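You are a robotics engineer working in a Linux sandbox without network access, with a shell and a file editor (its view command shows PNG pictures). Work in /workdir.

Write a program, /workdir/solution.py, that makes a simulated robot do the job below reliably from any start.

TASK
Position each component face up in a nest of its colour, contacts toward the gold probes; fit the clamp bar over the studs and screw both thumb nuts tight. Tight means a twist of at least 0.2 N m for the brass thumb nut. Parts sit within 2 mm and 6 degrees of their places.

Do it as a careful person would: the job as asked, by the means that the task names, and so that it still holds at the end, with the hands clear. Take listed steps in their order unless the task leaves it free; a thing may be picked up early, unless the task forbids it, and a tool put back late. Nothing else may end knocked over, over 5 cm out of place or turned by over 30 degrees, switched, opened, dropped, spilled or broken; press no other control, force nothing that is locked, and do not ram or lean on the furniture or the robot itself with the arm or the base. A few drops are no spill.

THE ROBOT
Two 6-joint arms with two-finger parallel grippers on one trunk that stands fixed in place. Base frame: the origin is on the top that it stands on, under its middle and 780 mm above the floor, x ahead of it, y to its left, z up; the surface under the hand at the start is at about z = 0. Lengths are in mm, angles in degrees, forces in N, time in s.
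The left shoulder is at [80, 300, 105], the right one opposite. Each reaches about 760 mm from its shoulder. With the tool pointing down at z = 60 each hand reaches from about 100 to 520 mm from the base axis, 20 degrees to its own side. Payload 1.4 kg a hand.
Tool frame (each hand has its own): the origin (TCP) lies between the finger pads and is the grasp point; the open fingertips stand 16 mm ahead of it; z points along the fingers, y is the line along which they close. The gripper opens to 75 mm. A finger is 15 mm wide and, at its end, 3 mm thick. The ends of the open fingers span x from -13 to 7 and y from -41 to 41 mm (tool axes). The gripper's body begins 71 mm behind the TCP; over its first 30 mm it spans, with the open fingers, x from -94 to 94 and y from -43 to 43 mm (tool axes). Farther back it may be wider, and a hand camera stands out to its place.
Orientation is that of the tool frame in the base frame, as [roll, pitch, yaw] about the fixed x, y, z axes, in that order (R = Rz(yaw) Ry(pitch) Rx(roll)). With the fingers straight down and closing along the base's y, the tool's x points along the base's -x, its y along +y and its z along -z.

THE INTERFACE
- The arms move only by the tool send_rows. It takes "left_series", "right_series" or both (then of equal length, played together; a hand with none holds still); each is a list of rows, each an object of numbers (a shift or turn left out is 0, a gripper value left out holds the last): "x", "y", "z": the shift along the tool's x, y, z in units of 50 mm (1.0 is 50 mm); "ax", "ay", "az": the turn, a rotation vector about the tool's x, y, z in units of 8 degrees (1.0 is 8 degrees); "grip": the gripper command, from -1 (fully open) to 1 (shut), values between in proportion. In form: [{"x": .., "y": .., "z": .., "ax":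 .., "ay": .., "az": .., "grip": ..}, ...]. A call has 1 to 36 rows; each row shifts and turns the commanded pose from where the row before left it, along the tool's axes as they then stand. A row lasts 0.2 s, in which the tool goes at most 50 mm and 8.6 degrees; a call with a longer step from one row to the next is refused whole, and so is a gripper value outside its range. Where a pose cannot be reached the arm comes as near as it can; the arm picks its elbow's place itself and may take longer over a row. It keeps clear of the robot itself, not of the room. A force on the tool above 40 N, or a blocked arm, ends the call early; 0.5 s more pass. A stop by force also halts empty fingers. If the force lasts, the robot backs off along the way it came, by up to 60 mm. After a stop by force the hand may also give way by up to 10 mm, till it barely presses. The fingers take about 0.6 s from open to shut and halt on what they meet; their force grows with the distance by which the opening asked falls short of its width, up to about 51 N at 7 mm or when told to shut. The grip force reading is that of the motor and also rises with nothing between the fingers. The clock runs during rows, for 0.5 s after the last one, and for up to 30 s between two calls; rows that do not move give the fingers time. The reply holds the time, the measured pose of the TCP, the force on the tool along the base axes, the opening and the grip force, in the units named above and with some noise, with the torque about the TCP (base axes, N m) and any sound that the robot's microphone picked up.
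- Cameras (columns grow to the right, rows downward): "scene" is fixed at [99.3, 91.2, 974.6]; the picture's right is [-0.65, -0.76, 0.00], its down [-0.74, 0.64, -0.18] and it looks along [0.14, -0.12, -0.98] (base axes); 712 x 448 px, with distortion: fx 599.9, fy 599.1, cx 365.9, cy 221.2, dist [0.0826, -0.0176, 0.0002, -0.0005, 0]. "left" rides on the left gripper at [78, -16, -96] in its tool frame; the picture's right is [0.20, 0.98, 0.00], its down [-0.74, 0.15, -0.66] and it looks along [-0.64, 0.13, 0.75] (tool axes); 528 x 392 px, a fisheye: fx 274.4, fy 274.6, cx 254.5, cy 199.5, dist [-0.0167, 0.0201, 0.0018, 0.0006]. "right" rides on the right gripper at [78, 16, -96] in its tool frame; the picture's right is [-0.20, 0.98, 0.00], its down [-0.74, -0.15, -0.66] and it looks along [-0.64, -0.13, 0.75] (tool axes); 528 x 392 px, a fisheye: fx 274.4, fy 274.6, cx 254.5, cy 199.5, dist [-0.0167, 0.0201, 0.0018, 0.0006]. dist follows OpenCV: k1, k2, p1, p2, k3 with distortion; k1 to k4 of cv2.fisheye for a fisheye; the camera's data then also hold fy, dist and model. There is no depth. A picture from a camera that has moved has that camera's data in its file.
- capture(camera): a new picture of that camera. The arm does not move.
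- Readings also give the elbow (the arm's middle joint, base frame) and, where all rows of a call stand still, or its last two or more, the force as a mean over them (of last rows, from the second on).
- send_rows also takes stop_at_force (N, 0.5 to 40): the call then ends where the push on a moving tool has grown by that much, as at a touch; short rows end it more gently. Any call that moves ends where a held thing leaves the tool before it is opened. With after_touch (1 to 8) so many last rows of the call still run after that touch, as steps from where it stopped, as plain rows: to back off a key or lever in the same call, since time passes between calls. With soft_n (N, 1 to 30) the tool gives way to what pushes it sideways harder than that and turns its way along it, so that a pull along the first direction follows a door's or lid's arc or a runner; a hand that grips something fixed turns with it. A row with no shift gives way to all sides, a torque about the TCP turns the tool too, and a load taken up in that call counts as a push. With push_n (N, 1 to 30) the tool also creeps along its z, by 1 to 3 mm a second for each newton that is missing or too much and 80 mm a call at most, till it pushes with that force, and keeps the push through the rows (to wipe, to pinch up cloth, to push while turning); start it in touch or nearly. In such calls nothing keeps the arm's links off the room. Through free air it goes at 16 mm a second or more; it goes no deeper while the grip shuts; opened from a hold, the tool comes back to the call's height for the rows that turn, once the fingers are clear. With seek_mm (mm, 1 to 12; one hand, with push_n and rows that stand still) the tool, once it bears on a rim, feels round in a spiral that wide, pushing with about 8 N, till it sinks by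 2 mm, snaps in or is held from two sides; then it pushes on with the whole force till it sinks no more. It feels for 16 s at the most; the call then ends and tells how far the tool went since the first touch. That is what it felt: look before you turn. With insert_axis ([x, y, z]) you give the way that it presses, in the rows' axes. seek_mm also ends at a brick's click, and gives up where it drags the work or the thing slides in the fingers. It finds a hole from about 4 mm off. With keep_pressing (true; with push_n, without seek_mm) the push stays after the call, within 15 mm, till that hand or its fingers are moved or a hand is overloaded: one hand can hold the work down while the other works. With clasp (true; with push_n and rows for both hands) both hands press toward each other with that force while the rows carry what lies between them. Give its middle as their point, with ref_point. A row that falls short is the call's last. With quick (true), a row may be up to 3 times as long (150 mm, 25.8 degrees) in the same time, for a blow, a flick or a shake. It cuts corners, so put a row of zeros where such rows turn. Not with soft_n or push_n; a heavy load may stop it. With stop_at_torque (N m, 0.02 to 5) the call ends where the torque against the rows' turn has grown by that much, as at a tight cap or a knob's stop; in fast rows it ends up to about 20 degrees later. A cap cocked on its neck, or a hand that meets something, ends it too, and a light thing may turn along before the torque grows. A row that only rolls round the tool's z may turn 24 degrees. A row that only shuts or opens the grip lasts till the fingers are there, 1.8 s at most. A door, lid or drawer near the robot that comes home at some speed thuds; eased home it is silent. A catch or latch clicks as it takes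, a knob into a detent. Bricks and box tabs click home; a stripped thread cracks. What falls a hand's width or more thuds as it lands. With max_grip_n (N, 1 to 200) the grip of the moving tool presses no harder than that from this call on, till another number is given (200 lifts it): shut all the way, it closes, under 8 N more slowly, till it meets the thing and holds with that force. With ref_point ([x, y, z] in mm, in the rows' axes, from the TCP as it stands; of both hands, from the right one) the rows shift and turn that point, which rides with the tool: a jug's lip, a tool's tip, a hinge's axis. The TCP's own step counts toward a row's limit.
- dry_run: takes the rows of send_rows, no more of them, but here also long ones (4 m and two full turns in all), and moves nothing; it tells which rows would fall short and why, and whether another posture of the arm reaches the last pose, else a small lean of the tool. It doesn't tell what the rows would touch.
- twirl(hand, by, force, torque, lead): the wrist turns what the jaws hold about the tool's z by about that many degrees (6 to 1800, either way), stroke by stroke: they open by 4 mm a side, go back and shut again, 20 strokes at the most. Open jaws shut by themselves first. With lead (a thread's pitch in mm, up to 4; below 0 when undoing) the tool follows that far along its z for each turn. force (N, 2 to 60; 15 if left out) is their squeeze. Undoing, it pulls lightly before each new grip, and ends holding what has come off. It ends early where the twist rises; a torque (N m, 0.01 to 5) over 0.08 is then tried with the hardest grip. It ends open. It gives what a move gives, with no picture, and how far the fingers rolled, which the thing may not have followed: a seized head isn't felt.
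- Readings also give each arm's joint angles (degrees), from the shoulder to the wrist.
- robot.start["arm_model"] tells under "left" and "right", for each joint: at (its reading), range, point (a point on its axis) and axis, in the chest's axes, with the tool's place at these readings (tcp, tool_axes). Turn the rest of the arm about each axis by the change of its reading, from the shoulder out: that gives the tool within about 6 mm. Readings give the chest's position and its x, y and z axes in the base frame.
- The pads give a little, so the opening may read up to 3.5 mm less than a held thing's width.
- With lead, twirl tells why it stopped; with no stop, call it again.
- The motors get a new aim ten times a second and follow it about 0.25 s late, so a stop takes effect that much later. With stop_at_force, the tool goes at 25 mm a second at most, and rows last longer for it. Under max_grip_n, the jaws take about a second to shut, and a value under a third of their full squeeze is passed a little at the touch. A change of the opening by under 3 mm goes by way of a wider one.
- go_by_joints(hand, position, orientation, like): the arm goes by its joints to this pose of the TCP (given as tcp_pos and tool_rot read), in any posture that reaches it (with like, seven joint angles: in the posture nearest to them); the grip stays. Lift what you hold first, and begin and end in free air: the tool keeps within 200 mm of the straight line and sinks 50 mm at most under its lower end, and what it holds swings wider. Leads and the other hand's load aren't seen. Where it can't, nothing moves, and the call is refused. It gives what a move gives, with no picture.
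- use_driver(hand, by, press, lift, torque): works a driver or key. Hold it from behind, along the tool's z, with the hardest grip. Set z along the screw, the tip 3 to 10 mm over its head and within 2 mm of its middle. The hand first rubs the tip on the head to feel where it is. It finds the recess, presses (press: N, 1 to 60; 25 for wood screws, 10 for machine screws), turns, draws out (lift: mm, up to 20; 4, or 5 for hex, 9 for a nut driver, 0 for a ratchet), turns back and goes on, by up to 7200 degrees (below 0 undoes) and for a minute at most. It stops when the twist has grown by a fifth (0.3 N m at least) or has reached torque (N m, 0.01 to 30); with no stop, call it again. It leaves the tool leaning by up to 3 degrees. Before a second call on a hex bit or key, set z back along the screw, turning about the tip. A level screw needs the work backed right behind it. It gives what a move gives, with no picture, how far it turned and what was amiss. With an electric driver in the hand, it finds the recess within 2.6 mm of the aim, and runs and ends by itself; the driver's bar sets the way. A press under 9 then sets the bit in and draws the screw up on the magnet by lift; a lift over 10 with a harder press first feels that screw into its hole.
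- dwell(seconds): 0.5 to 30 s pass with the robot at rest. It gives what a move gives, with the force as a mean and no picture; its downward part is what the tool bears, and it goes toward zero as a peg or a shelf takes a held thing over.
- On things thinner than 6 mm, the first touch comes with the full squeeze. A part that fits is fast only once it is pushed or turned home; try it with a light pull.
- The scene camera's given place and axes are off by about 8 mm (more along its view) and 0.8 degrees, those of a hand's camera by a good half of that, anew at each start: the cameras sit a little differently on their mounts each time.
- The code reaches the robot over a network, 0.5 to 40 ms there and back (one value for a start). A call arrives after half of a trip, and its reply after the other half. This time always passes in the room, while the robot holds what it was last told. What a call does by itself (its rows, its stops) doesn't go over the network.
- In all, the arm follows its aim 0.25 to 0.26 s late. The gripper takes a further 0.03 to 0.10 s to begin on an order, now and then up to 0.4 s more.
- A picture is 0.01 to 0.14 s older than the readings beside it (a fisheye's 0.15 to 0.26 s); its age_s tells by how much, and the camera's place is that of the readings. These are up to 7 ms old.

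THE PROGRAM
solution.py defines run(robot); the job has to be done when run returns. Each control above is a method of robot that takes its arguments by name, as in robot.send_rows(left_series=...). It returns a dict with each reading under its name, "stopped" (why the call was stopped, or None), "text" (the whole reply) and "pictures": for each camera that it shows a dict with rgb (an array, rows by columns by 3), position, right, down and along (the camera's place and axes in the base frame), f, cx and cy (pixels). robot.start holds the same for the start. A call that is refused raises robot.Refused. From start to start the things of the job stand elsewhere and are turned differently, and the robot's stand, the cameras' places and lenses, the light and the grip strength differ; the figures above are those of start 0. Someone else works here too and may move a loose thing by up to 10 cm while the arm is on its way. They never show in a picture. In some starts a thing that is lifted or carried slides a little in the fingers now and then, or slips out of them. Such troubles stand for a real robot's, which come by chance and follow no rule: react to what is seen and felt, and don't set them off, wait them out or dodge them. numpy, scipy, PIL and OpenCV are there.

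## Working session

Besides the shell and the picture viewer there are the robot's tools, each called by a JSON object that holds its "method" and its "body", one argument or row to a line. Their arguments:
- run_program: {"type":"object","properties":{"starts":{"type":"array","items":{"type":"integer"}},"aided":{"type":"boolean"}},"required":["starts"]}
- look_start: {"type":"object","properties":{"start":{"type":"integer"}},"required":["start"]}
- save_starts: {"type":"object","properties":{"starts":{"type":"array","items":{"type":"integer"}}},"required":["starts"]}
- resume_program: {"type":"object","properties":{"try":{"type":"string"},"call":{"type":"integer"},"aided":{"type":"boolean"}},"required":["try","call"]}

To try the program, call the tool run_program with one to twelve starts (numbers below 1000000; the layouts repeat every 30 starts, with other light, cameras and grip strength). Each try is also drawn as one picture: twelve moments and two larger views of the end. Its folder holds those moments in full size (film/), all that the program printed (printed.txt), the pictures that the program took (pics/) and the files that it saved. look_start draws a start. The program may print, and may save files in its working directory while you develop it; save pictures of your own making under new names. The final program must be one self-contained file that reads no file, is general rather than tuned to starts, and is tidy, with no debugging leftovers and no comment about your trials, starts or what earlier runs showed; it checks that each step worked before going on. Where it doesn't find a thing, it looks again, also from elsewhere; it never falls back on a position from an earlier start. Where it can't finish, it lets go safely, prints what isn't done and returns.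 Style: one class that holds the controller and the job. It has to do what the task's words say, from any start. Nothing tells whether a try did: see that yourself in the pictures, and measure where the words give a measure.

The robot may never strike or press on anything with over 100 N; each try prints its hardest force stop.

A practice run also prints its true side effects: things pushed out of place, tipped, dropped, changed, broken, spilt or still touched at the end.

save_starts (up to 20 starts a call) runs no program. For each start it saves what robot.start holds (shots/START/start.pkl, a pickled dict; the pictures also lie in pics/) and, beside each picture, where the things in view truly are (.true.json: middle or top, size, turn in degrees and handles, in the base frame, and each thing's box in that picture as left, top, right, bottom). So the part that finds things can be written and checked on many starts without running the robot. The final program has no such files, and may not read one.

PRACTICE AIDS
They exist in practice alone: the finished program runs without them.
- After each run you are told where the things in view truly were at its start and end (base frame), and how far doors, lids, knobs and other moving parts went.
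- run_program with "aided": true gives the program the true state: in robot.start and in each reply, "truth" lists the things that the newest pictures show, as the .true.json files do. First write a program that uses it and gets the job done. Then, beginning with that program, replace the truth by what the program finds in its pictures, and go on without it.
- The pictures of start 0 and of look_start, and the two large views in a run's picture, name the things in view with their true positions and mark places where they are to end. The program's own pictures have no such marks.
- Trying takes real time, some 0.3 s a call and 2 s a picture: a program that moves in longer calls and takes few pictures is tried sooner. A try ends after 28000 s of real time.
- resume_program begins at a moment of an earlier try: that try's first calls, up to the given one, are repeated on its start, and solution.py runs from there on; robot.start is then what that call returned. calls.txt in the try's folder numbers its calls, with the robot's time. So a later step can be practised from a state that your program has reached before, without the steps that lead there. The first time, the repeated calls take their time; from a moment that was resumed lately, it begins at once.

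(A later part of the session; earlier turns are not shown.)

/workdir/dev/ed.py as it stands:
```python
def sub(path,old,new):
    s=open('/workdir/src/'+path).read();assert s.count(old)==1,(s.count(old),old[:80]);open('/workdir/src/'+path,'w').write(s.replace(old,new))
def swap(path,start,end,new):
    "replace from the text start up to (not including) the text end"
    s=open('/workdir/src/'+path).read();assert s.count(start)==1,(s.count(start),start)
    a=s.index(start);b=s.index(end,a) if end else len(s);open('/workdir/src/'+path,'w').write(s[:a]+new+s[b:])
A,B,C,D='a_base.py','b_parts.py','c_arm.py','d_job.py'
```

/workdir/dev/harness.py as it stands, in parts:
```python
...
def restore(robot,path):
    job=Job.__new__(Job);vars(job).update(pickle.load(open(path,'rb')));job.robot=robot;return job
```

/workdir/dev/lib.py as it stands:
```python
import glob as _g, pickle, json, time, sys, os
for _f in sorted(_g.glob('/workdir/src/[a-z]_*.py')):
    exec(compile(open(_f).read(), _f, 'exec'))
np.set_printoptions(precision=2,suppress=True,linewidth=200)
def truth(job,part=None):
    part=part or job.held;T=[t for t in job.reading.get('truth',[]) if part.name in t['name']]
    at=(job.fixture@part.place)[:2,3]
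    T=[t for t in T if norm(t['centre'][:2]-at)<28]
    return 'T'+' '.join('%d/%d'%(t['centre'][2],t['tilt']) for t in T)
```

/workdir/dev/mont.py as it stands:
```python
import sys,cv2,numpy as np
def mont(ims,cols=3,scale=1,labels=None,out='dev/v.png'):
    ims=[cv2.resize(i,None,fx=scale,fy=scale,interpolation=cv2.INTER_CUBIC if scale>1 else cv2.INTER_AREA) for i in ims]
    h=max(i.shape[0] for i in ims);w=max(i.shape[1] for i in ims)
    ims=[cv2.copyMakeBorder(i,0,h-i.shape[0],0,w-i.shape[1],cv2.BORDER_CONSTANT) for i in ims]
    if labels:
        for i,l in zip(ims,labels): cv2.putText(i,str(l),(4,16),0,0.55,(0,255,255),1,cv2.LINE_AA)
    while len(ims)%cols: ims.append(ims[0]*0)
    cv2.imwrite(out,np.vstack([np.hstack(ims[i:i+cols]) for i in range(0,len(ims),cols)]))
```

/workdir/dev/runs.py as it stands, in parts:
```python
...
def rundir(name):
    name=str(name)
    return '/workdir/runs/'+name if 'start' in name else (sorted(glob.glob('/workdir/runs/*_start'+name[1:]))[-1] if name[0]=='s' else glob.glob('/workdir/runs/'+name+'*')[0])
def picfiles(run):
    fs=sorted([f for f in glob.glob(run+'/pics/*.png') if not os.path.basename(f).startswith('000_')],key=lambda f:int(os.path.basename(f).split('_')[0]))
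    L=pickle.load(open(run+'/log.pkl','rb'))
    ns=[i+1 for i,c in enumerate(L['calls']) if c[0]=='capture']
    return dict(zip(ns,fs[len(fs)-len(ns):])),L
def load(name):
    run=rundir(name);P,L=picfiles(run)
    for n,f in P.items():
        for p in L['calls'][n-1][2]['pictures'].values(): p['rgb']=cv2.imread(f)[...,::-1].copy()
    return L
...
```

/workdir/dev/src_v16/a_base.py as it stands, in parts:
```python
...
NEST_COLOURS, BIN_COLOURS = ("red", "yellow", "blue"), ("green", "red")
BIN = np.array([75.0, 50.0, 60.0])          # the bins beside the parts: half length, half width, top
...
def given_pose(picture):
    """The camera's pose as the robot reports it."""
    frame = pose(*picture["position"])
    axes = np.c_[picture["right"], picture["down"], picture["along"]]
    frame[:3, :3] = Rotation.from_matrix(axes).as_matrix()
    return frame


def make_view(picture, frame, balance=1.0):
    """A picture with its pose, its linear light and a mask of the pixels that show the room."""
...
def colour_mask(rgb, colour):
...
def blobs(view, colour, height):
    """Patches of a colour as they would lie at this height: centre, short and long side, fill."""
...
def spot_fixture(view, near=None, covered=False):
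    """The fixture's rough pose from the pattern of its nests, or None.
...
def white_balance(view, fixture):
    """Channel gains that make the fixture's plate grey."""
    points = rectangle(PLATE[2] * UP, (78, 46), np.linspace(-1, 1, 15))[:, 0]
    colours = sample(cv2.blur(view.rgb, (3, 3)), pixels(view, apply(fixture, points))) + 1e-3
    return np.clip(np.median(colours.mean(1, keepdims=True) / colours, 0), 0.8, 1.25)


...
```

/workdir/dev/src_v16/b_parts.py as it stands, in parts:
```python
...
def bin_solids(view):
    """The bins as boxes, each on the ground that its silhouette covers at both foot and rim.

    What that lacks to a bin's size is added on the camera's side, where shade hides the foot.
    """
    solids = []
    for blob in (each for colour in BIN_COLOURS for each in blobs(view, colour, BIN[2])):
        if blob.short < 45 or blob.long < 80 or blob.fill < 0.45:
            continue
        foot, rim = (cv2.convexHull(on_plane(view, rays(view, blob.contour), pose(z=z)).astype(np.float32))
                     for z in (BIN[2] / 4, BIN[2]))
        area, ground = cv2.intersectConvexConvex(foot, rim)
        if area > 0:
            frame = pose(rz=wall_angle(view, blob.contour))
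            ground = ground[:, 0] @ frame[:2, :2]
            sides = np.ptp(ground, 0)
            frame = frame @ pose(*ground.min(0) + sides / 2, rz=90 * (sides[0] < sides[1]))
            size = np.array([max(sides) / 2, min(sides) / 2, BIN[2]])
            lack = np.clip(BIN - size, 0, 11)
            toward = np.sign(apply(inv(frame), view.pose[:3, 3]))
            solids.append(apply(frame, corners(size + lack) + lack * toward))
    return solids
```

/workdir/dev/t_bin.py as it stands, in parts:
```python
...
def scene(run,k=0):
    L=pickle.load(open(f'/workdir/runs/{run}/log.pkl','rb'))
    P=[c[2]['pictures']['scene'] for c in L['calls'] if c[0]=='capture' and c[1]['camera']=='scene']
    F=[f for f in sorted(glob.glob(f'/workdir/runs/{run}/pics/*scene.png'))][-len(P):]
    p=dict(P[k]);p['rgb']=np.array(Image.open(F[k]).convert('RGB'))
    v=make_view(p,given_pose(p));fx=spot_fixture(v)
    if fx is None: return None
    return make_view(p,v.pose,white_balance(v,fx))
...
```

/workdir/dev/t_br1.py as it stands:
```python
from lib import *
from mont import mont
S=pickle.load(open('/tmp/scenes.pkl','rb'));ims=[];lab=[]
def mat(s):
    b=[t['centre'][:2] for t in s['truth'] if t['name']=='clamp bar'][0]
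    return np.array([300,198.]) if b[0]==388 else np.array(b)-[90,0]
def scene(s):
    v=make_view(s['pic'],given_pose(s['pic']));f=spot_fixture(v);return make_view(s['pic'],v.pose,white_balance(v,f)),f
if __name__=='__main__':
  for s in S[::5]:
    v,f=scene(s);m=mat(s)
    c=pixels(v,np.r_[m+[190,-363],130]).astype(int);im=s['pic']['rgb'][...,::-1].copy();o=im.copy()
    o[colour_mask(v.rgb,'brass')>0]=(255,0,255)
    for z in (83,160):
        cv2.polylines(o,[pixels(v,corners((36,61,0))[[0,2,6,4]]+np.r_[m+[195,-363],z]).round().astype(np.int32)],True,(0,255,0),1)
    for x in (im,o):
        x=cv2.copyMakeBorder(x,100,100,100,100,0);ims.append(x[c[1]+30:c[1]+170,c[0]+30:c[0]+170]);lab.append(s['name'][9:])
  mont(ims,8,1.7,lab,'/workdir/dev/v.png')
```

View /workdir/dev/v.png

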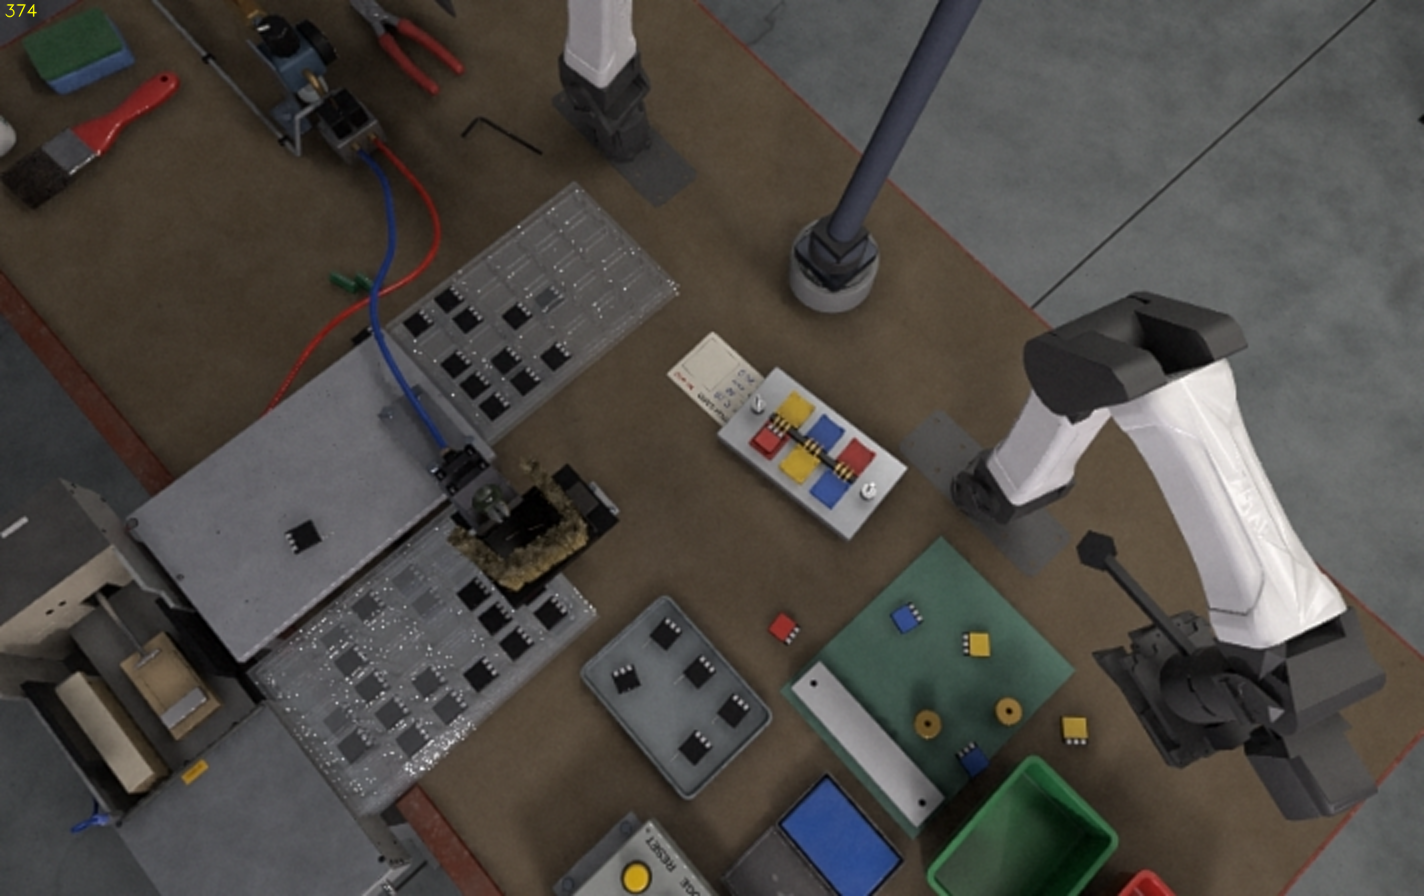

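```bash
cd /workdir/dev && cat runs.py | head -60; ls; sed -n 1,40p t_spot2.py
```

```text
import glob,pickle,cv2,os
def rundir(name):
    name=str(name)
    return '/workdir/runs/'+name if 'start' in name else (sorted(glob.glob('/workdir/runs/*_start'+name[1:]))[-1] if name[0]=='s' else glob.glob('/workdir/runs/'+name+'*')[0])
def picfiles(run):
    fs=sorted([f for f in glob.glob(run+'/pics/*.png') if not os.path.basename(f).startswith('000_')],key=lambda f:int(os.path.basename(f).split('_')[0]))
    L=pickle.load(open(run+'/log.pkl','rb'))
    ns=[i+1 for i,c in enumerate(L['calls']) if c[0]=='capture']
    return dict(zip(ns,fs[len(fs)-len(ns):])),L
def load(name):
    run=rundir(name);P,L=picfiles(run)
    for n,f in P.items():
        for p in L['calls'][n-1][2]['pictures'].values(): p['rgb']=cv2.imread(f)[...,::-1].copy()
    return L
def views(name,cp='cal',want=lambda n,j,t,w:True):
    """call number -> (view unmasked, tool, opening), with the checkpoint's calibration"""
    import lib
    from harness import restore
    lib.log=lambda *a,**k:None
    L=load(name);j=restore(None,rundir(name)+f'/cp_{cp}.pkl');out={};r=L['start']
    for i,(m,kw,rep) in enumerate(L['calls']):
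        if isinstance(rep,dict) and 'left_tcp_pos' in rep: r=rep
        if m=='capture' and kw['camera']!='scene':
            j.arm=[a for a in j.arms if a.hand==kw['camera']][0];j.reading=r;t=j.tool()
            if not want(i+1,j,t,j.read('gripper_width')): continue
            v=lib.make_view(rep['pictures'][kw['camera']],t@j.arm.mount,j.arm.balance);w=j.read('gripper_width')
            out[i+1]=lib.Record(raw=v,view=lib.masked(v,[lib.apply(t,s) for s in lib.finger_solids(w)],2),tool=t,width=w,reading=r,arm=j.arm)
    return j,out
__pycache__
ba.py
build.py
built.py
built_v11.py
built_v13.py
built_v14.py
built_v15.py
built_v16.py
comp.py
crop.py
drift.py
drops.py
dry.py
e.py
e1.py
e2.py
e3.py
e30.py
e31.py
e4.py
e40.py
e41.py
e42.py
e43.py
e5.py
ed.py
exp_nut.py
exp_prof.py
exp_push.py
exp_tuck.py
fallback_032.py
fing.py
fixfit.py
flips.py
fr.py
fr2.py
full.py
fx.py
harness.py
ins
ins.py
jl.py
kcal.py
kin.py
leaned.py
lg
lib.py
m0.png
m1.png
m1.py
m2.png
m3.png
mont.py
mv.py
pf.py
rd.py
replay.py
res.py
rig.py
runs.py
slips.py
sm
src_v1
src_v10
src_v11
src_v12
src_v13
src_v14
src_v15
src_v16
src_v2
src_v3
src_v4
src_v5
src_v6
src_v7
src_v8
src_v9
t1.py
t10.py
t11.py
t12.py
t13.py
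t2.py
t20.py
t21.py
t22.py
t23.py
t24.py
t3.py
t30.py
t31.py
t32.py
t33.py
t34.py
t35.py
t36.py
t37.py
t4.py
t40.py
t41.py
t42.py
t43.py
t44.py
t45.py
t46.py
t47.py
t48.py
t49.py
t5.py
t50.py
t51.py
t6.py
t7.py
t8.py
t9.py
t_bar0.py
t_bar1.py
t_bare2.py
t_bin.py
t_br0.py
t_br1.py
t_cc.py
t_dip.py
t_ev.py
t_g.py
t_n9.py
t_ph.py
t_ph2.py
t_plain.py
t_sf.py
t_spot2.py
t_up.py
t_up2.py
t_up3.py
tf.py
tn.py
tn2.py
tn3.py
tn4.py
tr.py
v.png
v1.png
v1.py
v2.png
views.pkl
views2.pkl
vis.py
import sys,lib
from lib import *
import importlib.util
lib.log=lambda *a,**k:None
from t_br1 import S,mat
def job(M,s,gone):
    j=M.Job(Record(start={**s['start'],'pictures':pickle.load(open('/workdir/shots/0/start.pkl','rb'))['pictures']},capture=lambda camera:{'pictures':{'scene':pic}}))
    pic=dict(s['pic']);v=make_view(pic,given_pose(pic));f=spot_fixture(v)
    off=f[:2,3]-[t['centre'][:2] for t in s['truth'] if t['name']=='test fixture'][0]
    comps=[t for t in s['truth'] if t['name'] in('red component','blue component','yellow component')]
    m=1-masked(v,[corners((21,21,6))+np.r_[t['centre'][:2]+off,0] for t in comps[:gone]],2).free;m[:5]=m[-5:]=0;m[:,:5]=m[:,-5:]=0
    pic['rgb']=cv2.inpaint(pic['rgb'],m,3,cv2.INPAINT_TELEA)
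    for a in j.arms:a.parked=True
    j.look_at_scene()
    j.can_go=lambda tool,arm=None:distance(arm or j.arm,tool[:3,3])>178 and norm(apply(tool,hand_points(40)[1])[:,:2],axis=1).min()>62
    return j,off,comps
def tower(s,off,tool):
    m=mat(s)+off
    return clearance(apply(tool,hand_points(40)[1]),[corners((60,52,165))+np.r_[m+[190,-372],0]])
if __name__=='__main__':
  M=lib
  if sys.argv[1]!='new':
    sp=importlib.util.spec_from_file_location('old',sys.argv[1]);M=importlib.util.module_from_spec(sp);sp.loader.exec_module(M)
  done=set(map(int,sys.argv[2:]))
  for s in S[::-1]:
    k=int(s['name'][9:])%30
    if k in done: continue
    done.add(k);out=[];t0=time.time()
    for kind,gone in (('bar',6),('component',0),('component',5)):
        j,off,comps=job(M,s,gone)
        t=[t for t in s['truth'] if t['name']=='clamp bar'][0] if kind=='bar' else comps[-1]
        for side in ((1,) if kind=='bar' else (1,-1)):
            part=M.make_part(kind,kind,[pose(z=COLLAR_TOP)] if kind=='bar' else [pose(0,22.6*side,NEST_FLOOR,rz=90*side)])
            part.pose=pose(*t['centre'][:2]+off,2,rz=90)
            j.scene=masked(j.scene,[apply(part.pose,corners(SIZE[kind]+[6,6,0]))])
            fin=j.finishes(part)
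            gs=[g for g in j.grasps(kind,[0]) if kind=='bar' and g.yaw==0 or kind!='bar' and g.yaw!=270 and not any(f.arm is j.arm and f.grasp.yaw==g.yaw for f in fin)]
            for g in gs:
                part.in_hand=inv(g.tool);j.held=part;j.tool=lambda:part.pose@g.tool
                spot=next(j.free_spots(part,fin),None)
```

```bash
cd /workdir/dev && cat t_bin.py; echo ------; cat t_br1.py; echo -----; cat t_br0.py; cat > t_b3.py <<'EOF'
import lib,runs,sys
from lib import *
from harness import restore
lib.log=lambda *a,**k:None
name=sys.argv[1]
j=restore(None,runs.rundir(name)+'/cp_%s.pkl'%sys.argv[2])
v=j.scene
for c in BIN_COLOURS:
    for b in blobs(v,c,BIN[2]):
        if b.short>25: print(c,b.centre.round(),round(b.short),round(b.long),round(b.fill,2))
m=colour_mask(v.rgb,'green')
im=(v.rgb*255).clip(0,255).astype(np.uint8)[...,::-1].copy()
im2=im.copy();im2[m>0]=(255,0,255)
cv2.imwrite('v.png',cv2.resize(np.hstack([im[250:,350:],im2[250:,350:]]),None,fx=2,fy=2,interpolation=cv2.INTER_NEAREST))
h=cv2.cvtColor(cv2.GaussianBlur(v.rgb,(0,0),0.7),cv2.COLOR_RGB2HSV)
for p in ((470,300),(500,335),(480,370),(490,385),(510,420),(530,400),(490,440)): print(p,h[p[1],p[0]].round(2))
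EOF
python3 t_b3.py 054_start100 s343
```

```text
from lib import *
import glob
from PIL import Image
def scene(run,k=0):
    L=pickle.load(open(f'/workdir/runs/{run}/log.pkl','rb'))
    P=[c[2]['pictures']['scene'] for c in L['calls'] if c[0]=='capture' and c[1]['camera']=='scene']
    F=[f for f in sorted(glob.glob(f'/workdir/runs/{run}/pics/*scene.png'))][-len(P):]
    p=dict(P[k]);p['rgb']=np.array(Image.open(F[k]).convert('RGB'))
    v=make_view(p,given_pose(p));fx=spot_fixture(v)
    if fx is None: return None
    return make_view(p,v.pose,white_balance(v,fx))
if __name__=='__main__':
    v=scene('041_start23');im=(v.rgb.clip(0,1)*255).astype(np.uint8);m=im.copy();m[colour_mask(v.rgb,'green')>0]=(255,0,255)
    for s in bin_solids(v):
        cv2.polylines(m,[cv2.convexHull(pixels(v,s).astype(np.int32))],True,(255,255,0),1)
    Image.fromarray(np.hstack([im,m])).save('v.png')
    for d in sorted(glob.glob('/workdir/runs/0[34]*/log.pkl')):
        r=d.split('/')[3]
        try: v=scene(r)
        except Exception as e: continue
        if v is None: continue
        print(r,[np.r_[s.min(0)[:2],np.ptp(s,axis=0)[:2]].round().astype(int).tolist() for s in bin_solids(v)])
------
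from lib import *
from mont import mont
S=pickle.load(open('/tmp/scenes.pkl','rb'));ims=[];lab=[]
def mat(s):
    b=[t['centre'][:2] for t in s['truth'] if t['name']=='clamp bar'][0]
    return np.array([300,198.]) if b[0]==388 else np.array(b)-[90,0]
def scene(s):
    v=make_view(s['pic'],given_pose(s['pic']));f=spot_fixture(v);return make_view(s['pic'],v.pose,white_balance(v,f)),f
if __name__=='__main__':
  for s in S[::5]:
    v,f=scene(s);m=mat(s)
    c=pixels(v,np.r_[m+[190,-363],130]).astype(int);im=s['pic']['rgb'][...,::-1].copy();o=im.copy()
    o[colour_mask(v.rgb,'brass')>0]=(255,0,255)
    for z in (83,160):
        cv2.polylines(o,[pixels(v,corners((36,61,0))[[0,2,6,4]]+np.r_[m+[195,-363],z]).round().astype(np.int32)],True,(0,255,0),1)
    for x in (im,o):
        x=cv2.copyMakeBorder(x,100,100,100,100,0);ims.append(x[c[1]+30:c[1]+170,c[0]+30:c[0]+170]);lab.append(s['name'][9:])
  mont(ims,8,1.7,lab,'/workdir/dev/v.png')
-----
from lib import *
import runs,glob,os
from mont import mont
S=[]
for r in sorted(glob.glob('/workdir/runs/04[1-7]*/cp_cal.pkl')+glob.glob('/workdir/runs/05[23]*/cp_cal.pkl')+glob.glob('/workdir/runs/03[5-9]*/cp_cal.pkl')):
    run=os.path.dirname(r)
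    if not os.path.exists(run+'/log.pkl'): continue
    P,L=runs.picfiles(run)
    for n,f in P.items():
        if 'scene' in f:
            p=L['calls'][n-1][2]['pictures']['scene'];p['rgb']=cv2.imread(f)[...,::-1].copy()
            S.append(dict(name=os.path.basename(run),n=n,pic=p,truth=L['calls'][n-1][2].get('truth'),start={k:v for k,v in L['start'].items() if k!='pictures'}));break
pickle.dump(S,open('/tmp/scenes.pkl','wb'));print(len(S))
ims=[];lab=[]
for s in S[::4]:
    v=make_view(s['pic'],given_pose(s['pic']));T=[t for t in s['truth'] if t['name']=='first near bristle tuft']
    if not T: print(s['name'],'no');continue
    c=pixels(v,np.array(T[0]['centre'],float)).astype(int);im=cv2.copyMakeBorder(s['pic']['rgb'][...,::-1],100,100,100,100,0)
    ims.append(im[c[1]+20:c[1]+180,c[0]+20:c[0]+180]);lab.append(s['name'][9:])
mont(ims,7,1.7,lab,'/workdir/dev/v.png')Traceback (most recent call last):
  File "/workdir/dev/t_b3.py", line 7, in <module>
    v=j.scene
      ^^^^^^^
AttributeError: 'Job' object has no attribute 'scene'. Did you mean: 'seen'?
```

View /workdir/dev/v.png

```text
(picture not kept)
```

```bash
cd /workdir/dev && cat > t_b3.py <<'EOF'
import lib,runs,sys
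from lib import *
from t_bin import scene
lib.log=lambda *a,**k:None
v=scene(sys.argv[1],int(sys.argv[2]))
for c in BIN_COLOURS:
    for b in blobs(v,c,BIN[2]):
        if b.short>25: print(c,b.centre.round(),round(b.short),round(b.long),round(b.fill,2))
m=colour_mask(v.rgb,'green')
im=(v.rgb*255).clip(0,255).astype(np.uint8)[...,::-1].copy()
im2=im.copy();im2[m>0]=(255,0,255)
cv2.imwrite('v.png',cv2.resize(np.hstack([im[250:,350:],im2[250:,350:]]),None,fx=2,fy=2,interpolation=cv2.INTER_NEAREST))
h=cv2.cvtColor(cv2.GaussianBlur(v.rgb,(0,0),0.7),cv2.COLOR_RGB2HSV)
for p in ((470,300),(500,335),(480,370),(490,385),(510,420),(530,400),(490,440)): print(p,h[p[1],p[0]].round(2))
EOF
python3 t_b3.py 054_start100 2
```

```text
Traceback (most recent call last):
  File "/workdir/dev/t_b3.py", line 7, in <module>
    for b in blobs(v,c,BIN[2]):
             ~~~~~^^^^^^^^^^^^
  File "/workdir/src/a_base.py", line 364, in blobs
    mask = colour_mask(view.rgb, colour) & view.free
                       ^^^^^^^^
AttributeError: 'NoneType' object has no attribute 'rgb'
```

View /workdir/dev/v.png

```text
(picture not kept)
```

```bash
cd /workdir/dev && cat > t_b3.py <<'EOF'
import lib,runs,sys
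from lib import *
lib.log=lambda *a,**k:None
def scene(name,n=None):
    P,L=runs.picfiles(runs.rundir(name))
    n=n or [k for k,f in P.items() if 'scene' in f][0]
    p=dict(L['calls'][n-1][2]['pictures']['scene']);p['rgb']=cv2.imread(P[n])[...,::-1].copy()
    v=make_view(p,given_pose(p));fx=spot_fixture(v)
    return make_view(p,v.pose,white_balance(v,fx))
if __name__=='__main__':
  v=scene(sys.argv[1],int(sys.argv[2]))
  for c in BIN_COLOURS:
    for b in blobs(v,c,BIN[2]):
        if b.short>25: print(c,b.centre.round(),round(b.short),round(b.long),round(b.fill,2))
  m=colour_mask(v.rgb,'green')
  im=(v.rgb*255).clip(0,255).astype(np.uint8)[...,::-1].copy()
  im2=im.copy();im2[m>0]=(255,0,255)
  cv2.imwrite('v.png',cv2.resize(np.hstack([im[250:,350:],im2[250:,350:]]),None,fx=2,fy=2,interpolation=cv2.INTER_NEAREST))
  h=cv2.cvtColor(cv2.GaussianBlur(v.rgb,(0,0),0.7),cv2.COLOR_RGB2HSV)
  for p in ((470,300),(500,335),(480,370),(490,385),(510,420),(530,400),(490,440)): print(p,h[p[1],p[0]].round(2))
EOF
python3 t_b3.py 054_start100 374
```

```text
green [309. 562.] 113 157 0.38
green [ 464. -799.] 61 87 0.56
red [694. 187.] 26 89 0.58
red [147. 186.] 28 30 0.84
red [205. 110.] 28 29 0.85
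red [ 692. -366.] 26 178 0.43
red [ 692. -488.] 25 95 0.6
red [ 314. -366.] 71 202 0.16
red [ 463. -681.] 55 130 0.66
(470, 300) [151.84   0.27   0.35]
(500, 335) [151.28   0.25   0.27]
(480, 370) [148.27   0.23   0.21]
(490, 385) [221.67   0.57   0.12]
(510, 420) [128.35   0.37   0.26]
(530, 400) [137.33   0.61   0.24]
(490, 440) [120.86   0.22   0.29]
```

View /workdir/dev/v.png

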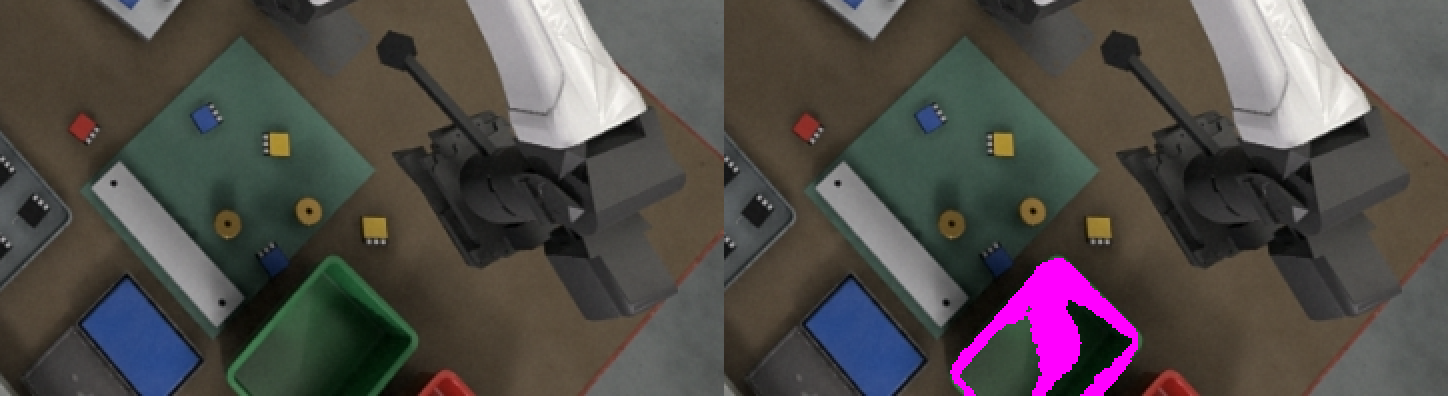

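```bash
cd /workdir/dev && cat > t_b4.py <<'EOF'
import lib,runs,sys,glob,os
from lib import *
lib.log=lambda *a,**k:None
S=[]
for r in sorted(glob.glob('/workdir/runs/0[345]*/cp_cal.pkl')):
    run=os.path.dirname(r)
    if not os.path.exists(run+'/log.pkl'): continue
    try: P,L=runs.picfiles(run)
    except Exception: continue
    for n,f in P.items():
        if 'scene' in f:
            p=L['calls'][n-1][2]['pictures']['scene'];p['rgb']=cv2.imread(f)[...,::-1].copy()
            S.append(dict(name=os.path.basename(run),n=n,pic=p,truth=L['calls'][n-1][2].get('truth'),start={k:v for k,v in L['start'].items() if k!='pictures'}));break
seen=set();U=[]
for s in S[::-1]:
    k=s['name'][9:]
    if k not in seen: seen.add(k);U.append(s)
pickle.dump(U,open('/tmp/scenes2.pkl','wb'));print(len(U))
EOF
python3 t_b4.py; cat > t_b5.py <<'EOF'
import lib
from lib import *
S=pickle.load(open('/tmp/scenes2.pkl','rb'))
def scene(s):
    v=make_view(s['pic'],given_pose(s['pic']));f=spot_fixture(v);return make_view(s['pic'],v.pose,white_balance(v,f)),f
if __name__=='__main__':
  for s in sorted(S,key=lambda s:int(s['name'][9:])%30):
    v,f=scene(s);T={t['name']:np.array(t['centre']) for t in s['truth'] or [] if 'bin' in t['name']}
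    out=[]
    for c in BIN_COLOURS:
        for b in blobs(v,c,BIN[2]):
            if b.short>40 and b.long>70 and b.centre[0]<480 and b.centre[1]>-450:
                real=any(norm(t[:2]-b.centre)<70 for t in T.values())
                out.append(f"{c[0]}{'*' if real else '?'}{b.centre.round().astype(int).tolist()} {b.short:.0f}x{b.long:.0f} {b.fill:.2f}")
    print(s['name'][9:],[(k[:4],t[:2].astype(int).tolist()) for k,t in T.items()],out)
EOF
python3 t_b5.py
```

```text
88
90 [('reje', [310, 440])] ['g?[311, 308] 126x158 0.87', 'r*[312, 438] 129x164 0.91']
30 [('reje', [310, 440])] ['g?[310, 304] 118x155 0.88', 'r*[308, 429] 124x163 0.89']
60 [('reje', [310, 440])] ['g?[309, 306] 118x159 0.86', 'r*[309, 431] 125x165 0.87']
0 [('reje', [310, 440])] ['g?[321, 295] 111x159 0.95', 'r*[321, 424] 113x165 0.94']
91 [('reje', [360, 490]), ('good', [360, 360])] ['g*[360, 344] 123x155 0.95', 'r*[362, 472] 126x163 0.89']
31 [('reje', [360, 490])] ['g?[365, 335] 118x156 0.86', 'r*[366, 462] 122x162 0.92']
61 [('reje', [360, 490]), ('good', [360, 360])] ['g*[354, 368] 122x157 0.86', 'r*[320, 451] 59x129 0.53']
1 [('reje', [360, 490])] ['g?[374, 327] 121x159 0.93', 'r*[376, 456] 121x163 0.90']
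92 [('good', [360, 510]), ('reje', [360, 640])] ['g*[356, 497] 112x156 0.76', 'r?[376, -393] 69x189 0.15']
62 [('good', [360, 510]), ('reje', [360, 640])] ['g*[361, 489] 124x156 0.79', 'r?[369, -394] 42x150 0.22', 'r*[363, 618] 123x165 0.90']
32 [('good', [360, 510]), ('reje', [360, 640])] ['g*[355, 522] 121x157 0.92', 'r*[355, 654] 126x165 0.89']
93 [('good', [310, 510]), ('reje', [310, 640])] ['g*[304, 517] 122x156 0.78', 'r*[303, 642] 124x162 0.86']
33 [('good', [310, 510]), ('reje', [310, 640])] ['g*[302, 523] 121x157 0.81', 'r*[299, 654] 124x168 0.86']
63 [('good', [310, 510]), ('reje', [310, 640])] ['g*[311, 504] 120x150 0.80', 'r?[302, -401] 64x196 0.16', 'r*[313, 631] 121x163 0.92']
3 [('good', [310, 510]), ('reje', [310, 640])] ['g*[321, 512] 125x158 0.77', 'r?[319, -399] 73x209 0.12', 'r*[320, 641] 128x165 0.77']
94 [('reje', [360, 490]), ('good', [360, 360])] ['g*[375, 381] 137x159 0.81']
64 [('reje', [360, 490]), ('good', [360, 360])] ['g*[357, 348] 121x156 0.88', 'r*[359, 462] 97x167 0.89']
34 [('reje', [360, 490]), ('good', [360, 360])] ['g*[378, 360] 120x160 0.83', 'r*[328, 444] 53x99 0.53']
4 [('reje', [360, 490]), ('good', [360, 360])] ['g*[370, 351] 124x157 0.86', 'r*[372, 478] 127x166 0.88']
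95 [('good', [360, 510]), ('reje', [360, 640])] ['g*[330, 501] 94x177 0.49', 'r?[376, -374] 70x197 0.16']
35 [('good', [360, 510]), ('reje', [360, 640])] ['g*[380, 498] 112x159 0.95', 'r?[397, -385] 63x170 0.17']
65 [('good', [360, 510]), ('reje', [360, 640])] ['g*[354, 497] 121x154 0.81', 'r*[351, 628] 122x164 0.69']
5 [('good', [360, 510]), ('reje', [360, 640])] ['g*[365, 506] 113x158 0.85', 'r*[364, 634] 115x166 0.91', 'r?[370, -405] 81x216 0.12']
96 [('reje', [360, 540]), ('good', [360, 410])] ['g*[360, 393] 114x154 0.81', 'r*[367, 474] 44x161 0.66']
66 [('reje', [360, 540]), ('good', [360, 410])] ['g*[355, 385] 114x155 0.93', 'r*[359, 507] 121x159 0.88']
36 [('reje', [360, 540]), ('good', [360, 410])] ['g*[358, 406] 119x156 0.80', 'r*[360, 534] 122x164 0.91']
6 [('reje', [360, 540]), ('good', [360, 410])] ['g*[356, 398] 130x155 0.83', 'r*[356, 528] 131x162 0.86']
97 [('reje', [310, 440])] ['g?[293, 300] 118x163 0.80', 'r*[293, 426] 122x168 0.84']
37 [('reje', [310, 440])] ['g?[302, 310] 110x158 0.94', 'r*[303, 437] 111x164 0.92']
67 [('reje', [310, 440])] ['g?[293, 313] 130x154 0.87', 'r*[292, 442] 130x162 0.91']
7 [('reje', [310, 440])] ['g?[289, 284] 110x158 0.89', 'r*[287, 409] 112x165 0.87']
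98 [('reje', [310, 440])] ['g?[323, 294] 110x156 0.95', 'r*[326, 419] 114x161 0.93']
38 [('reje', [310, 440])] ['g?[304, 302] 120x158 0.95', 'r*[303, 432] 122x167 0.90']
68 [('reje', [310, 440])] ['g?[324, 313] 125x159 0.85', 'r*[326, 441] 127x166 0.83']
8 [('reje', [310, 440])] ['g?[304, 296] 114x157 0.89', 'r*[304, 425] 115x164 0.91']
99 [('reje', [310, 440])] ['g?[328, 311] 114x161 0.95']
69 [('reje', [310, 440])] ['g?[307, 300] 117x152 0.90', 'r*[307, 427] 117x164 0.90']
39 [('reje', [310, 440])] ['g?[319, 293] 122x154 0.81', 'r*[317, 420] 126x165 0.84']
9 [('reje', [310, 440])] ['g?[313, 326] 114x159 0.93', 'r*[313, 455] 117x167 0.91']
100 [('good', [310, 560])] ['g*[309, 562] 113x156 0.39', 'r?[314, -366] 71x201 0.16']
70 [('good', [310, 560]), ('reje', [310, 690])] ['g*[315, 552] 112x156 0.56', 'r?[322, -350] 70x196 0.15']
40 [('good', [310, 560])] ['g*[315, 569] 114x155 0.94', 'r?[317, 699] 115x165 0.95', 'r?[322, -352] 67x203 0.17']
10 [('good', [310, 560]), ('reje', [310, 690])] ['g*[306, 543] 113x154 0.54', 'r?[315, -366] 66x203 0.14', 'r*[305, 666] 124x163 0.86']
101 [('reje', [360, 490])] ['g?[354, 345] 122x154 0.85', 'r*[353, 472] 127x164 0.89']
71 [('reje', [360, 490])] ['g?[373, 366] 116x159 0.91', 'r*[374, 492] 126x165 0.89']
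41 [('reje', [360, 490])] ['g?[369, 341] 119x158 0.88', 'r*[371, 466] 124x164 0.92']
11 [('reje', [360, 490])] ['g?[360, 360] 101x148 0.93', 'r*[352, 481] 122x170 0.80']
102 [('good', [360, 460]), ('reje', [360, 590])] ['g*[340, 459] 128x152 0.87', 'r*[337, 589] 127x162 0.91']
72 [('good', [360, 460]), ('reje', [360, 590])] ['g*[356, 466] 115x157 0.80']
42 [('good', [360, 460]), ('reje', [360, 590])] ['g*[353, 452] 118x155 0.77', 'r*[352, 579] 123x162 0.89']
103 [('good', [360, 560])] ['g*[355, 555] 116x152 0.63', 'r?[355, 685] 116x163 0.93']
73 [('good', [360, 560])] ['g*[348, 556] 120x157 0.92', 'r?[347, 686] 123x164 0.90']
43 [('good', [360, 560])] ['g*[347, 543] 122x151 0.85', 'r?[345, 673] 120x164 0.90', 'r?[-854, 187] 43x235 0.58']
13 [('good', [360, 560])] ['g*[368, 555] 126x160 0.81', 'r?[364, -352] 71x203 0.14', 'r?[368, 685] 131x171 0.83']
104 [('good', [360, 560])] ['g*[371, 581] 122x157 0.84', 'r?[382, -325] 59x179 0.17', 'r?[354, 682] 110x185 0.65']
74 [('good', [360, 560]), ('reje', [360, 690])] ['g*[337, 571] 117x159 0.94', 'r?[355, -348] 62x199 0.14', 'r*[336, 702] 119x165 0.93']
44 [('good', [360, 560]), ('reje', [360, 690])] ['g*[351, 560] 114x157 0.94', 'r*[312, 647] 51x118 0.60', 'r?[373, -316] 49x153 0.18']
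14 [('good', [360, 560])] ['g*[342, 555] 115x159 0.95', 'r?[343, 684] 115x165 0.95', 'r?[362, -356] 63x184 0.14']
105 [('reje', [360, 490]), ('good', [360, 360])] ['g*[371, 359] 112x158 0.81']
75 [('reje', [360, 490]), ('good', [360, 360])] ['g*[366, 344] 126x158 0.82', 'r*[369, 474] 126x162 0.90']
45 [('reje', [360, 490]), ('good', [360, 360])] ['g*[362, 363] 126x160 0.94', 'r*[365, 496] 126x169 0.91']
106 [('reje', [360, 540]), ('good', [360, 410])] ['g*[352, 418] 122x160 0.80', 'r*[307, 505] 47x103 0.59']
76 [('reje', [360, 540]), ('good', [360, 410])] ['g*[361, 394] 115x156 0.82', 'r*[360, 523] 115x163 0.90']
46 [('reje', [360, 540]), ('good', [360, 410])] ['g*[347, 421] 122x156 0.84', 'r*[349, 550] 129x162 0.88']
16 [('reje', [360, 540]), ('good', [360, 410])] ['g*[358, 395] 118x153 0.88', 'r*[359, 492] 70x161 0.83']
77 [('reje', [360, 490]), ('good', [360, 360])] ['g*[381, 367] 123x169 0.80', 'r*[379, 504] 125x177 0.71']
47 [('reje', [360, 490]), ('good', [360, 360])] ['g*[366, 339] 125x156 0.84', 'r*[368, 469] 123x165 0.90']
17 [('reje', [360, 490]), ('good', [360, 360])] ['g*[375, 374] 123x164 0.82', 'r*[360, 506] 129x148 0.69']
78 [('reje', [360, 540]), ('good', [360, 410])] ['g*[353, 411] 125x157 0.90', 'r*[354, 542] 122x161 0.92']
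48 [('reje', [360, 540]), ('good', [360, 410])] ['g*[345, 387] 125x158 0.92', 'r*[346, 515] 127x163 0.92']
79 [('good', [360, 460]), ('reje', [360, 590])] ['g*[362, 483] 127x163 0.81', 'r*[363, 619] 129x171 0.89']
49 [('good', [360, 460]), ('reje', [360, 590])] ['g*[360, 458] 122x157 0.79', 'r*[360, 587] 127x164 0.88']
19 [('good', [360, 460]), ('reje', [360, 590])] ['g*[366, 452] 123x153 0.82', 'r*[365, 583] 128x163 0.87']
80 [('reje', [360, 490])] ['g?[346, 341] 112x156 0.96', 'r*[346, 469] 112x160 0.71']
50 [('reje', [360, 490])] ['g?[353, 359] 121x161 0.92', 'r*[354, 490] 125x167 0.77']
20 [('reje', [360, 490])] ['g?[370, 357] 119x160 0.83', 'r*[370, 482] 127x169 0.84']
81 [('reje', [310, 440])] ['g?[325, 304] 104x151 0.91', 'r*[319, 425] 118x168 0.82']
51 [('reje', [310, 440])] ['g?[292, 281] 96x125 0.78', 'r*[293, 395] 125x162 0.76']
21 [('reje', [310, 440])] ['g?[316, 310] 100x150 0.91', 'r*[308, 434] 114x174 0.77']
82 [('good', [360, 510]), ('reje', [360, 640])] ['g*[373, 525] 117x157 0.94', 'r*[373, 653] 125x166 0.88']
52 [('good', [360, 510]), ('reje', [360, 640])] ['g*[348, 495] 127x157 0.91', 'r*[350, 627] 126x165 0.91']
113 [('reje', [310, 440])] ['g?[304, 321] 124x158 0.86', 'r*[306, 451] 127x167 0.90']
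83 [('reje', [310, 440])] ['g?[310, 311] 118x154 0.92', 'r*[310, 438] 124x166 0.90']
53 [('reje', [310, 440])] ['g?[304, 296] 110x156 0.94', 'r*[305, 421] 112x162 0.93']
23 [('reje', [310, 440])] ['g?[295, 287] 73x164 0.57']
84 [('reje', [310, 540]), ('good', [310, 410])] ['g*[310, 387] 119x154 0.86', 'r*[311, 512] 122x161 0.90']
54 [('reje', [310, 540]), ('good', [310, 410])] ['g*[303, 419] 118x156 0.71', 'r*[304, 547] 120x164 0.91']
24 [('reje', [310, 540]), ('good', [310, 410])] ['g*[310, 401] 119x157 0.82', 'r*[312, 531] 116x162 0.93']
```

```bash
cd /workdir/dev && python3 - <<'EOF'
from ed import *
sub(B,"blob.fill < 0.45","blob.fill < 0.25")
EOF
cd /workdir; W=220 dev/lg 054_start90 712 790 | head -70
```

```text
[717 842]   plan []
[717 842]   plan [('l', 90, 0, 0, 0, 0, 17, 0.02, (12, 0.02), 15, 32), ('l', 0, 0, 0, 0, 0, 26, 0.03, (9, 0.2), 15, 31), ('l', 30, 0, 0, 0, 0, 24, 0.03, (9, 0.2), 15, 31), ('l', 270, 0, 0, 0, 0, 23, 0.05, (10, 0.04), 15,
[718 842]    dry hort: row 11, 14, 15, 16 (row 11: the arm would meet the other arm; short by 8.0 mm and 1.0 degrees; another posture of the arm reaches the last pose)
[719 842]   chosen ('r', 60, -23, 0, 0, 0, 11, 0.07, (23, 0.07), None, 2)
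[724 855]   pick 1 [166.58 259.93   4.16   0.35  -0.    56.95] 0.94
[727 857]   pick 7 [165.63 259.17   6.41  -1.14  -2.61  55.68] 0.79
[730 861]   pick 7 [164.57 257.17   8.77  -1.47  -4.55  56.18] 0.7
[731 863]    settle [ 4.04 -1.66  4.13  0.14  0.83  0.38]
[732 864]    settle [ 0.6  -0.77  1.3   0.15  0.03  0.13]
[733 865]    settle [-3.45 -0.12 -3.18 -0.14 -0.48  0.33]
[734 866] TROUBLE tightening a thumb nut something is in the way of the hand
[735 867]    SYNC [-1.78  1.33 -6.49  0.06 -0.28 -0.22]
[739 875] scene [197.19 -57.97   0.     0.     0.    25.1 ]
[739 875] bins [(array([232., 269.]), array([390., 372.])), (array([230., 400.]), array([394., 503.]))]
[739 875] FIT thumb nut
[740 875] scene [197.19 -57.96   0.     0.     0.    25.11]
[740 875] bins [(array([231., 267.]), array([391., 374.])), (array([231., 400.]), array([394., 503.]))]
[744 881]   lookout [164.57 257.17   8.77] left
[744 881]    cand [164.8  259.4   -1.48  -1.48  -4.54  56.17] 0.96
[744 881]    cand [164.1  259.26  -2.64  -0.01  -0.06  56.29] 0.96
[744 881]    cand [164.07 259.26  -2.55   0.02  -0.05  -0.01] 0.96
[752 881]   plan []
[752 881]   plan [('l', 300, 0, 0, 0, 0, 26, 0.03, (15, 0.2), 15, 38), ('l', 330, 0, 0, 0, 0, 25, 0.03, (15, 0.2), 15, 38), ('l', 270, 0, 0, 0, 0, 26, 0.03, (9, 0.2), 15, 36), ('l', 30, 0, 0, 0, 0, 17, 0.03, (16, 0.09), 
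[753 881]    dry .0 mm and 0.0 degrees; no clear posture reaches the last pose from here; it does with the tool turned by [0.0, 15.0, 0.0] degrees about the base axes)
[754 881]    dry t: row 4, 7, 8, 9, 10 (row 4: the arm would meet the robot's body; short by 11.0 mm and 0.0 degrees; another posture of the arm reaches the last pose)
[755 881]    dry 0 mm and 0.0 degrees; no clear posture reaches the last pose from here; it does with the tool turned by [16.0, 26.0, 1.0] degrees about the base axes)
[756 881]    dry mm and 0.0 degrees; no clear posture reaches the last pose from here; it does with the tool turned by [-20.0, 22.0, -2.0] degrees about the base axes)
[757 881]    dry 0, 11, 12, 13, 14, 15 (row 9: the arm would meet the robot's body; short by 77.0 mm and 0.0 degrees; no clear posture reaches the last pose from here)
[758 881]    dry .0 mm and 0.0 degrees; no clear posture reaches the last pose from here; it does with the tool turned by [8.0, 13.0, 1.0] degrees about the base axes)
[759 881]    dry .0 mm and 0.0 degrees; no clear posture reaches the last pose from here; it does with the tool turned by [0.0, 15.0, 0.0] degrees about the base axes)
[760 881]    dry 0 mm and 0.0 degrees; no clear posture reaches the last pose from here; it does with the tool turned by [16.0, 26.0, 0.0] degrees about the base axes)
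[761 881]    dry mm and 0.0 degrees; no clear posture reaches the last pose from here; it does with the tool turned by [-14.0, 26.0, -2.0] degrees about the base axes)
[762 881]    dry mm and 0.0 degrees; no clear posture reaches the last pose from here; it does with the tool turned by [-20.0, 21.0, -8.0] degrees about the base axes)
[763 881]    dry  mm and 0.0 degrees; no clear posture reaches the last pose from here; it does with the tool turned by [16.0, 25.0, -7.0] degrees about the base axes)
[764 881]    dry .0 mm and 0.0 degrees; no clear posture reaches the last pose from here; it does with the tool turned by [4.0, 14.0, 3.0] degrees about the base axes)
[765 881]    dry  mm and 0.0 degrees; no clear posture reaches the last pose from here; it does with the tool turned by [-30.0, 1.0, -3.0] degrees about the base axes)
[766 881]    dry 0 mm and 0.0 degrees; no clear posture reaches the last pose from here; it does with the tool turned by [2.0, 29.0, -8.0] degrees about the base axes)
[767 881]    dry  mm and 0.0 degrees; no clear posture reaches the last pose from here; it does with the tool turned by [2.0, 27.0, -12.0] degrees about the base axes)
[768 881]    dry 0 mm and 0.0 degrees; no clear posture reaches the last pose from here; it does with the tool turned by [-7.0, 12.0, 5.0] degrees about the base axes)
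[769 881]    dry  mm and 0.0 degrees; no clear posture reaches the last pose from here; it does with the tool turned by [-6.0, 13.0, -5.0] degrees about the base axes)
[770 881]    dry 2, 3, 4, 5, 6, 7, 8, 9 (row 2: the arm would meet the robot's body; short by 2.0 mm and 7.0 degrees; no clear posture reaches the last pose from here)
[771 881]    dry .0 mm and 0.0 degrees; no clear posture reaches the last pose from here; it does with the tool turned by [0.0, 15.0, 4.0] degrees about the base axes)
[772 881]    dry 0 mm and 0.0 degrees; no clear posture reaches the last pose from here; it does with the tool turned by [10.0, 10.0, 3.0] degrees about the base axes)
[773 881]    dry  mm and 0.0 degrees; no clear posture reaches the last pose from here; it does with the tool turned by [-27.0, 9.0, -8.0] degrees about the base axes)
[773 881]   chosen ('r', 60, -23, 0, 0, 0, 11, 0.09, (16, 0.14), None, -14)
[776 891]    dry  11, 12, 13, 14, 15, 16 (row 11: the arm would meet the other arm; short by 44.0 mm and 3.0 degrees; another posture of the arm reaches the last pose)
[784 891]   plan []
[784 891]   plan [('l', 300, 0, 0, 0, 0, 26, 0.03, (15, 0.2), 15, 30), ('l', 330, 0, 0, 0, 0, 25, 0.03, (15, 0.2), 15, 30), ('l', 270, 0, 0, 0, 0, 26, 0.03, (9, 0.2), 15, 28), ('l', 30, 0, 0, 0, 0, 17, 0.03, (16, 0.09), 
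[785 891]    dry  11, 12, 13, 14, 15, 16 (row 11: the arm would meet the other arm; short by 44.0 mm and 3.0 degrees; another posture of the arm reaches the last pose)
[785 891]   chosen ('l', 0, -15, 0, 0, 0, 17, 0.06, (21, 0.11), None, -35)
[786 891]    dry 0 mm and 0.0 degrees; no clear posture reaches the last pose from here; it does with the tool turned by [-8.0, 29.0, 4.0] degrees about the base axes)
```

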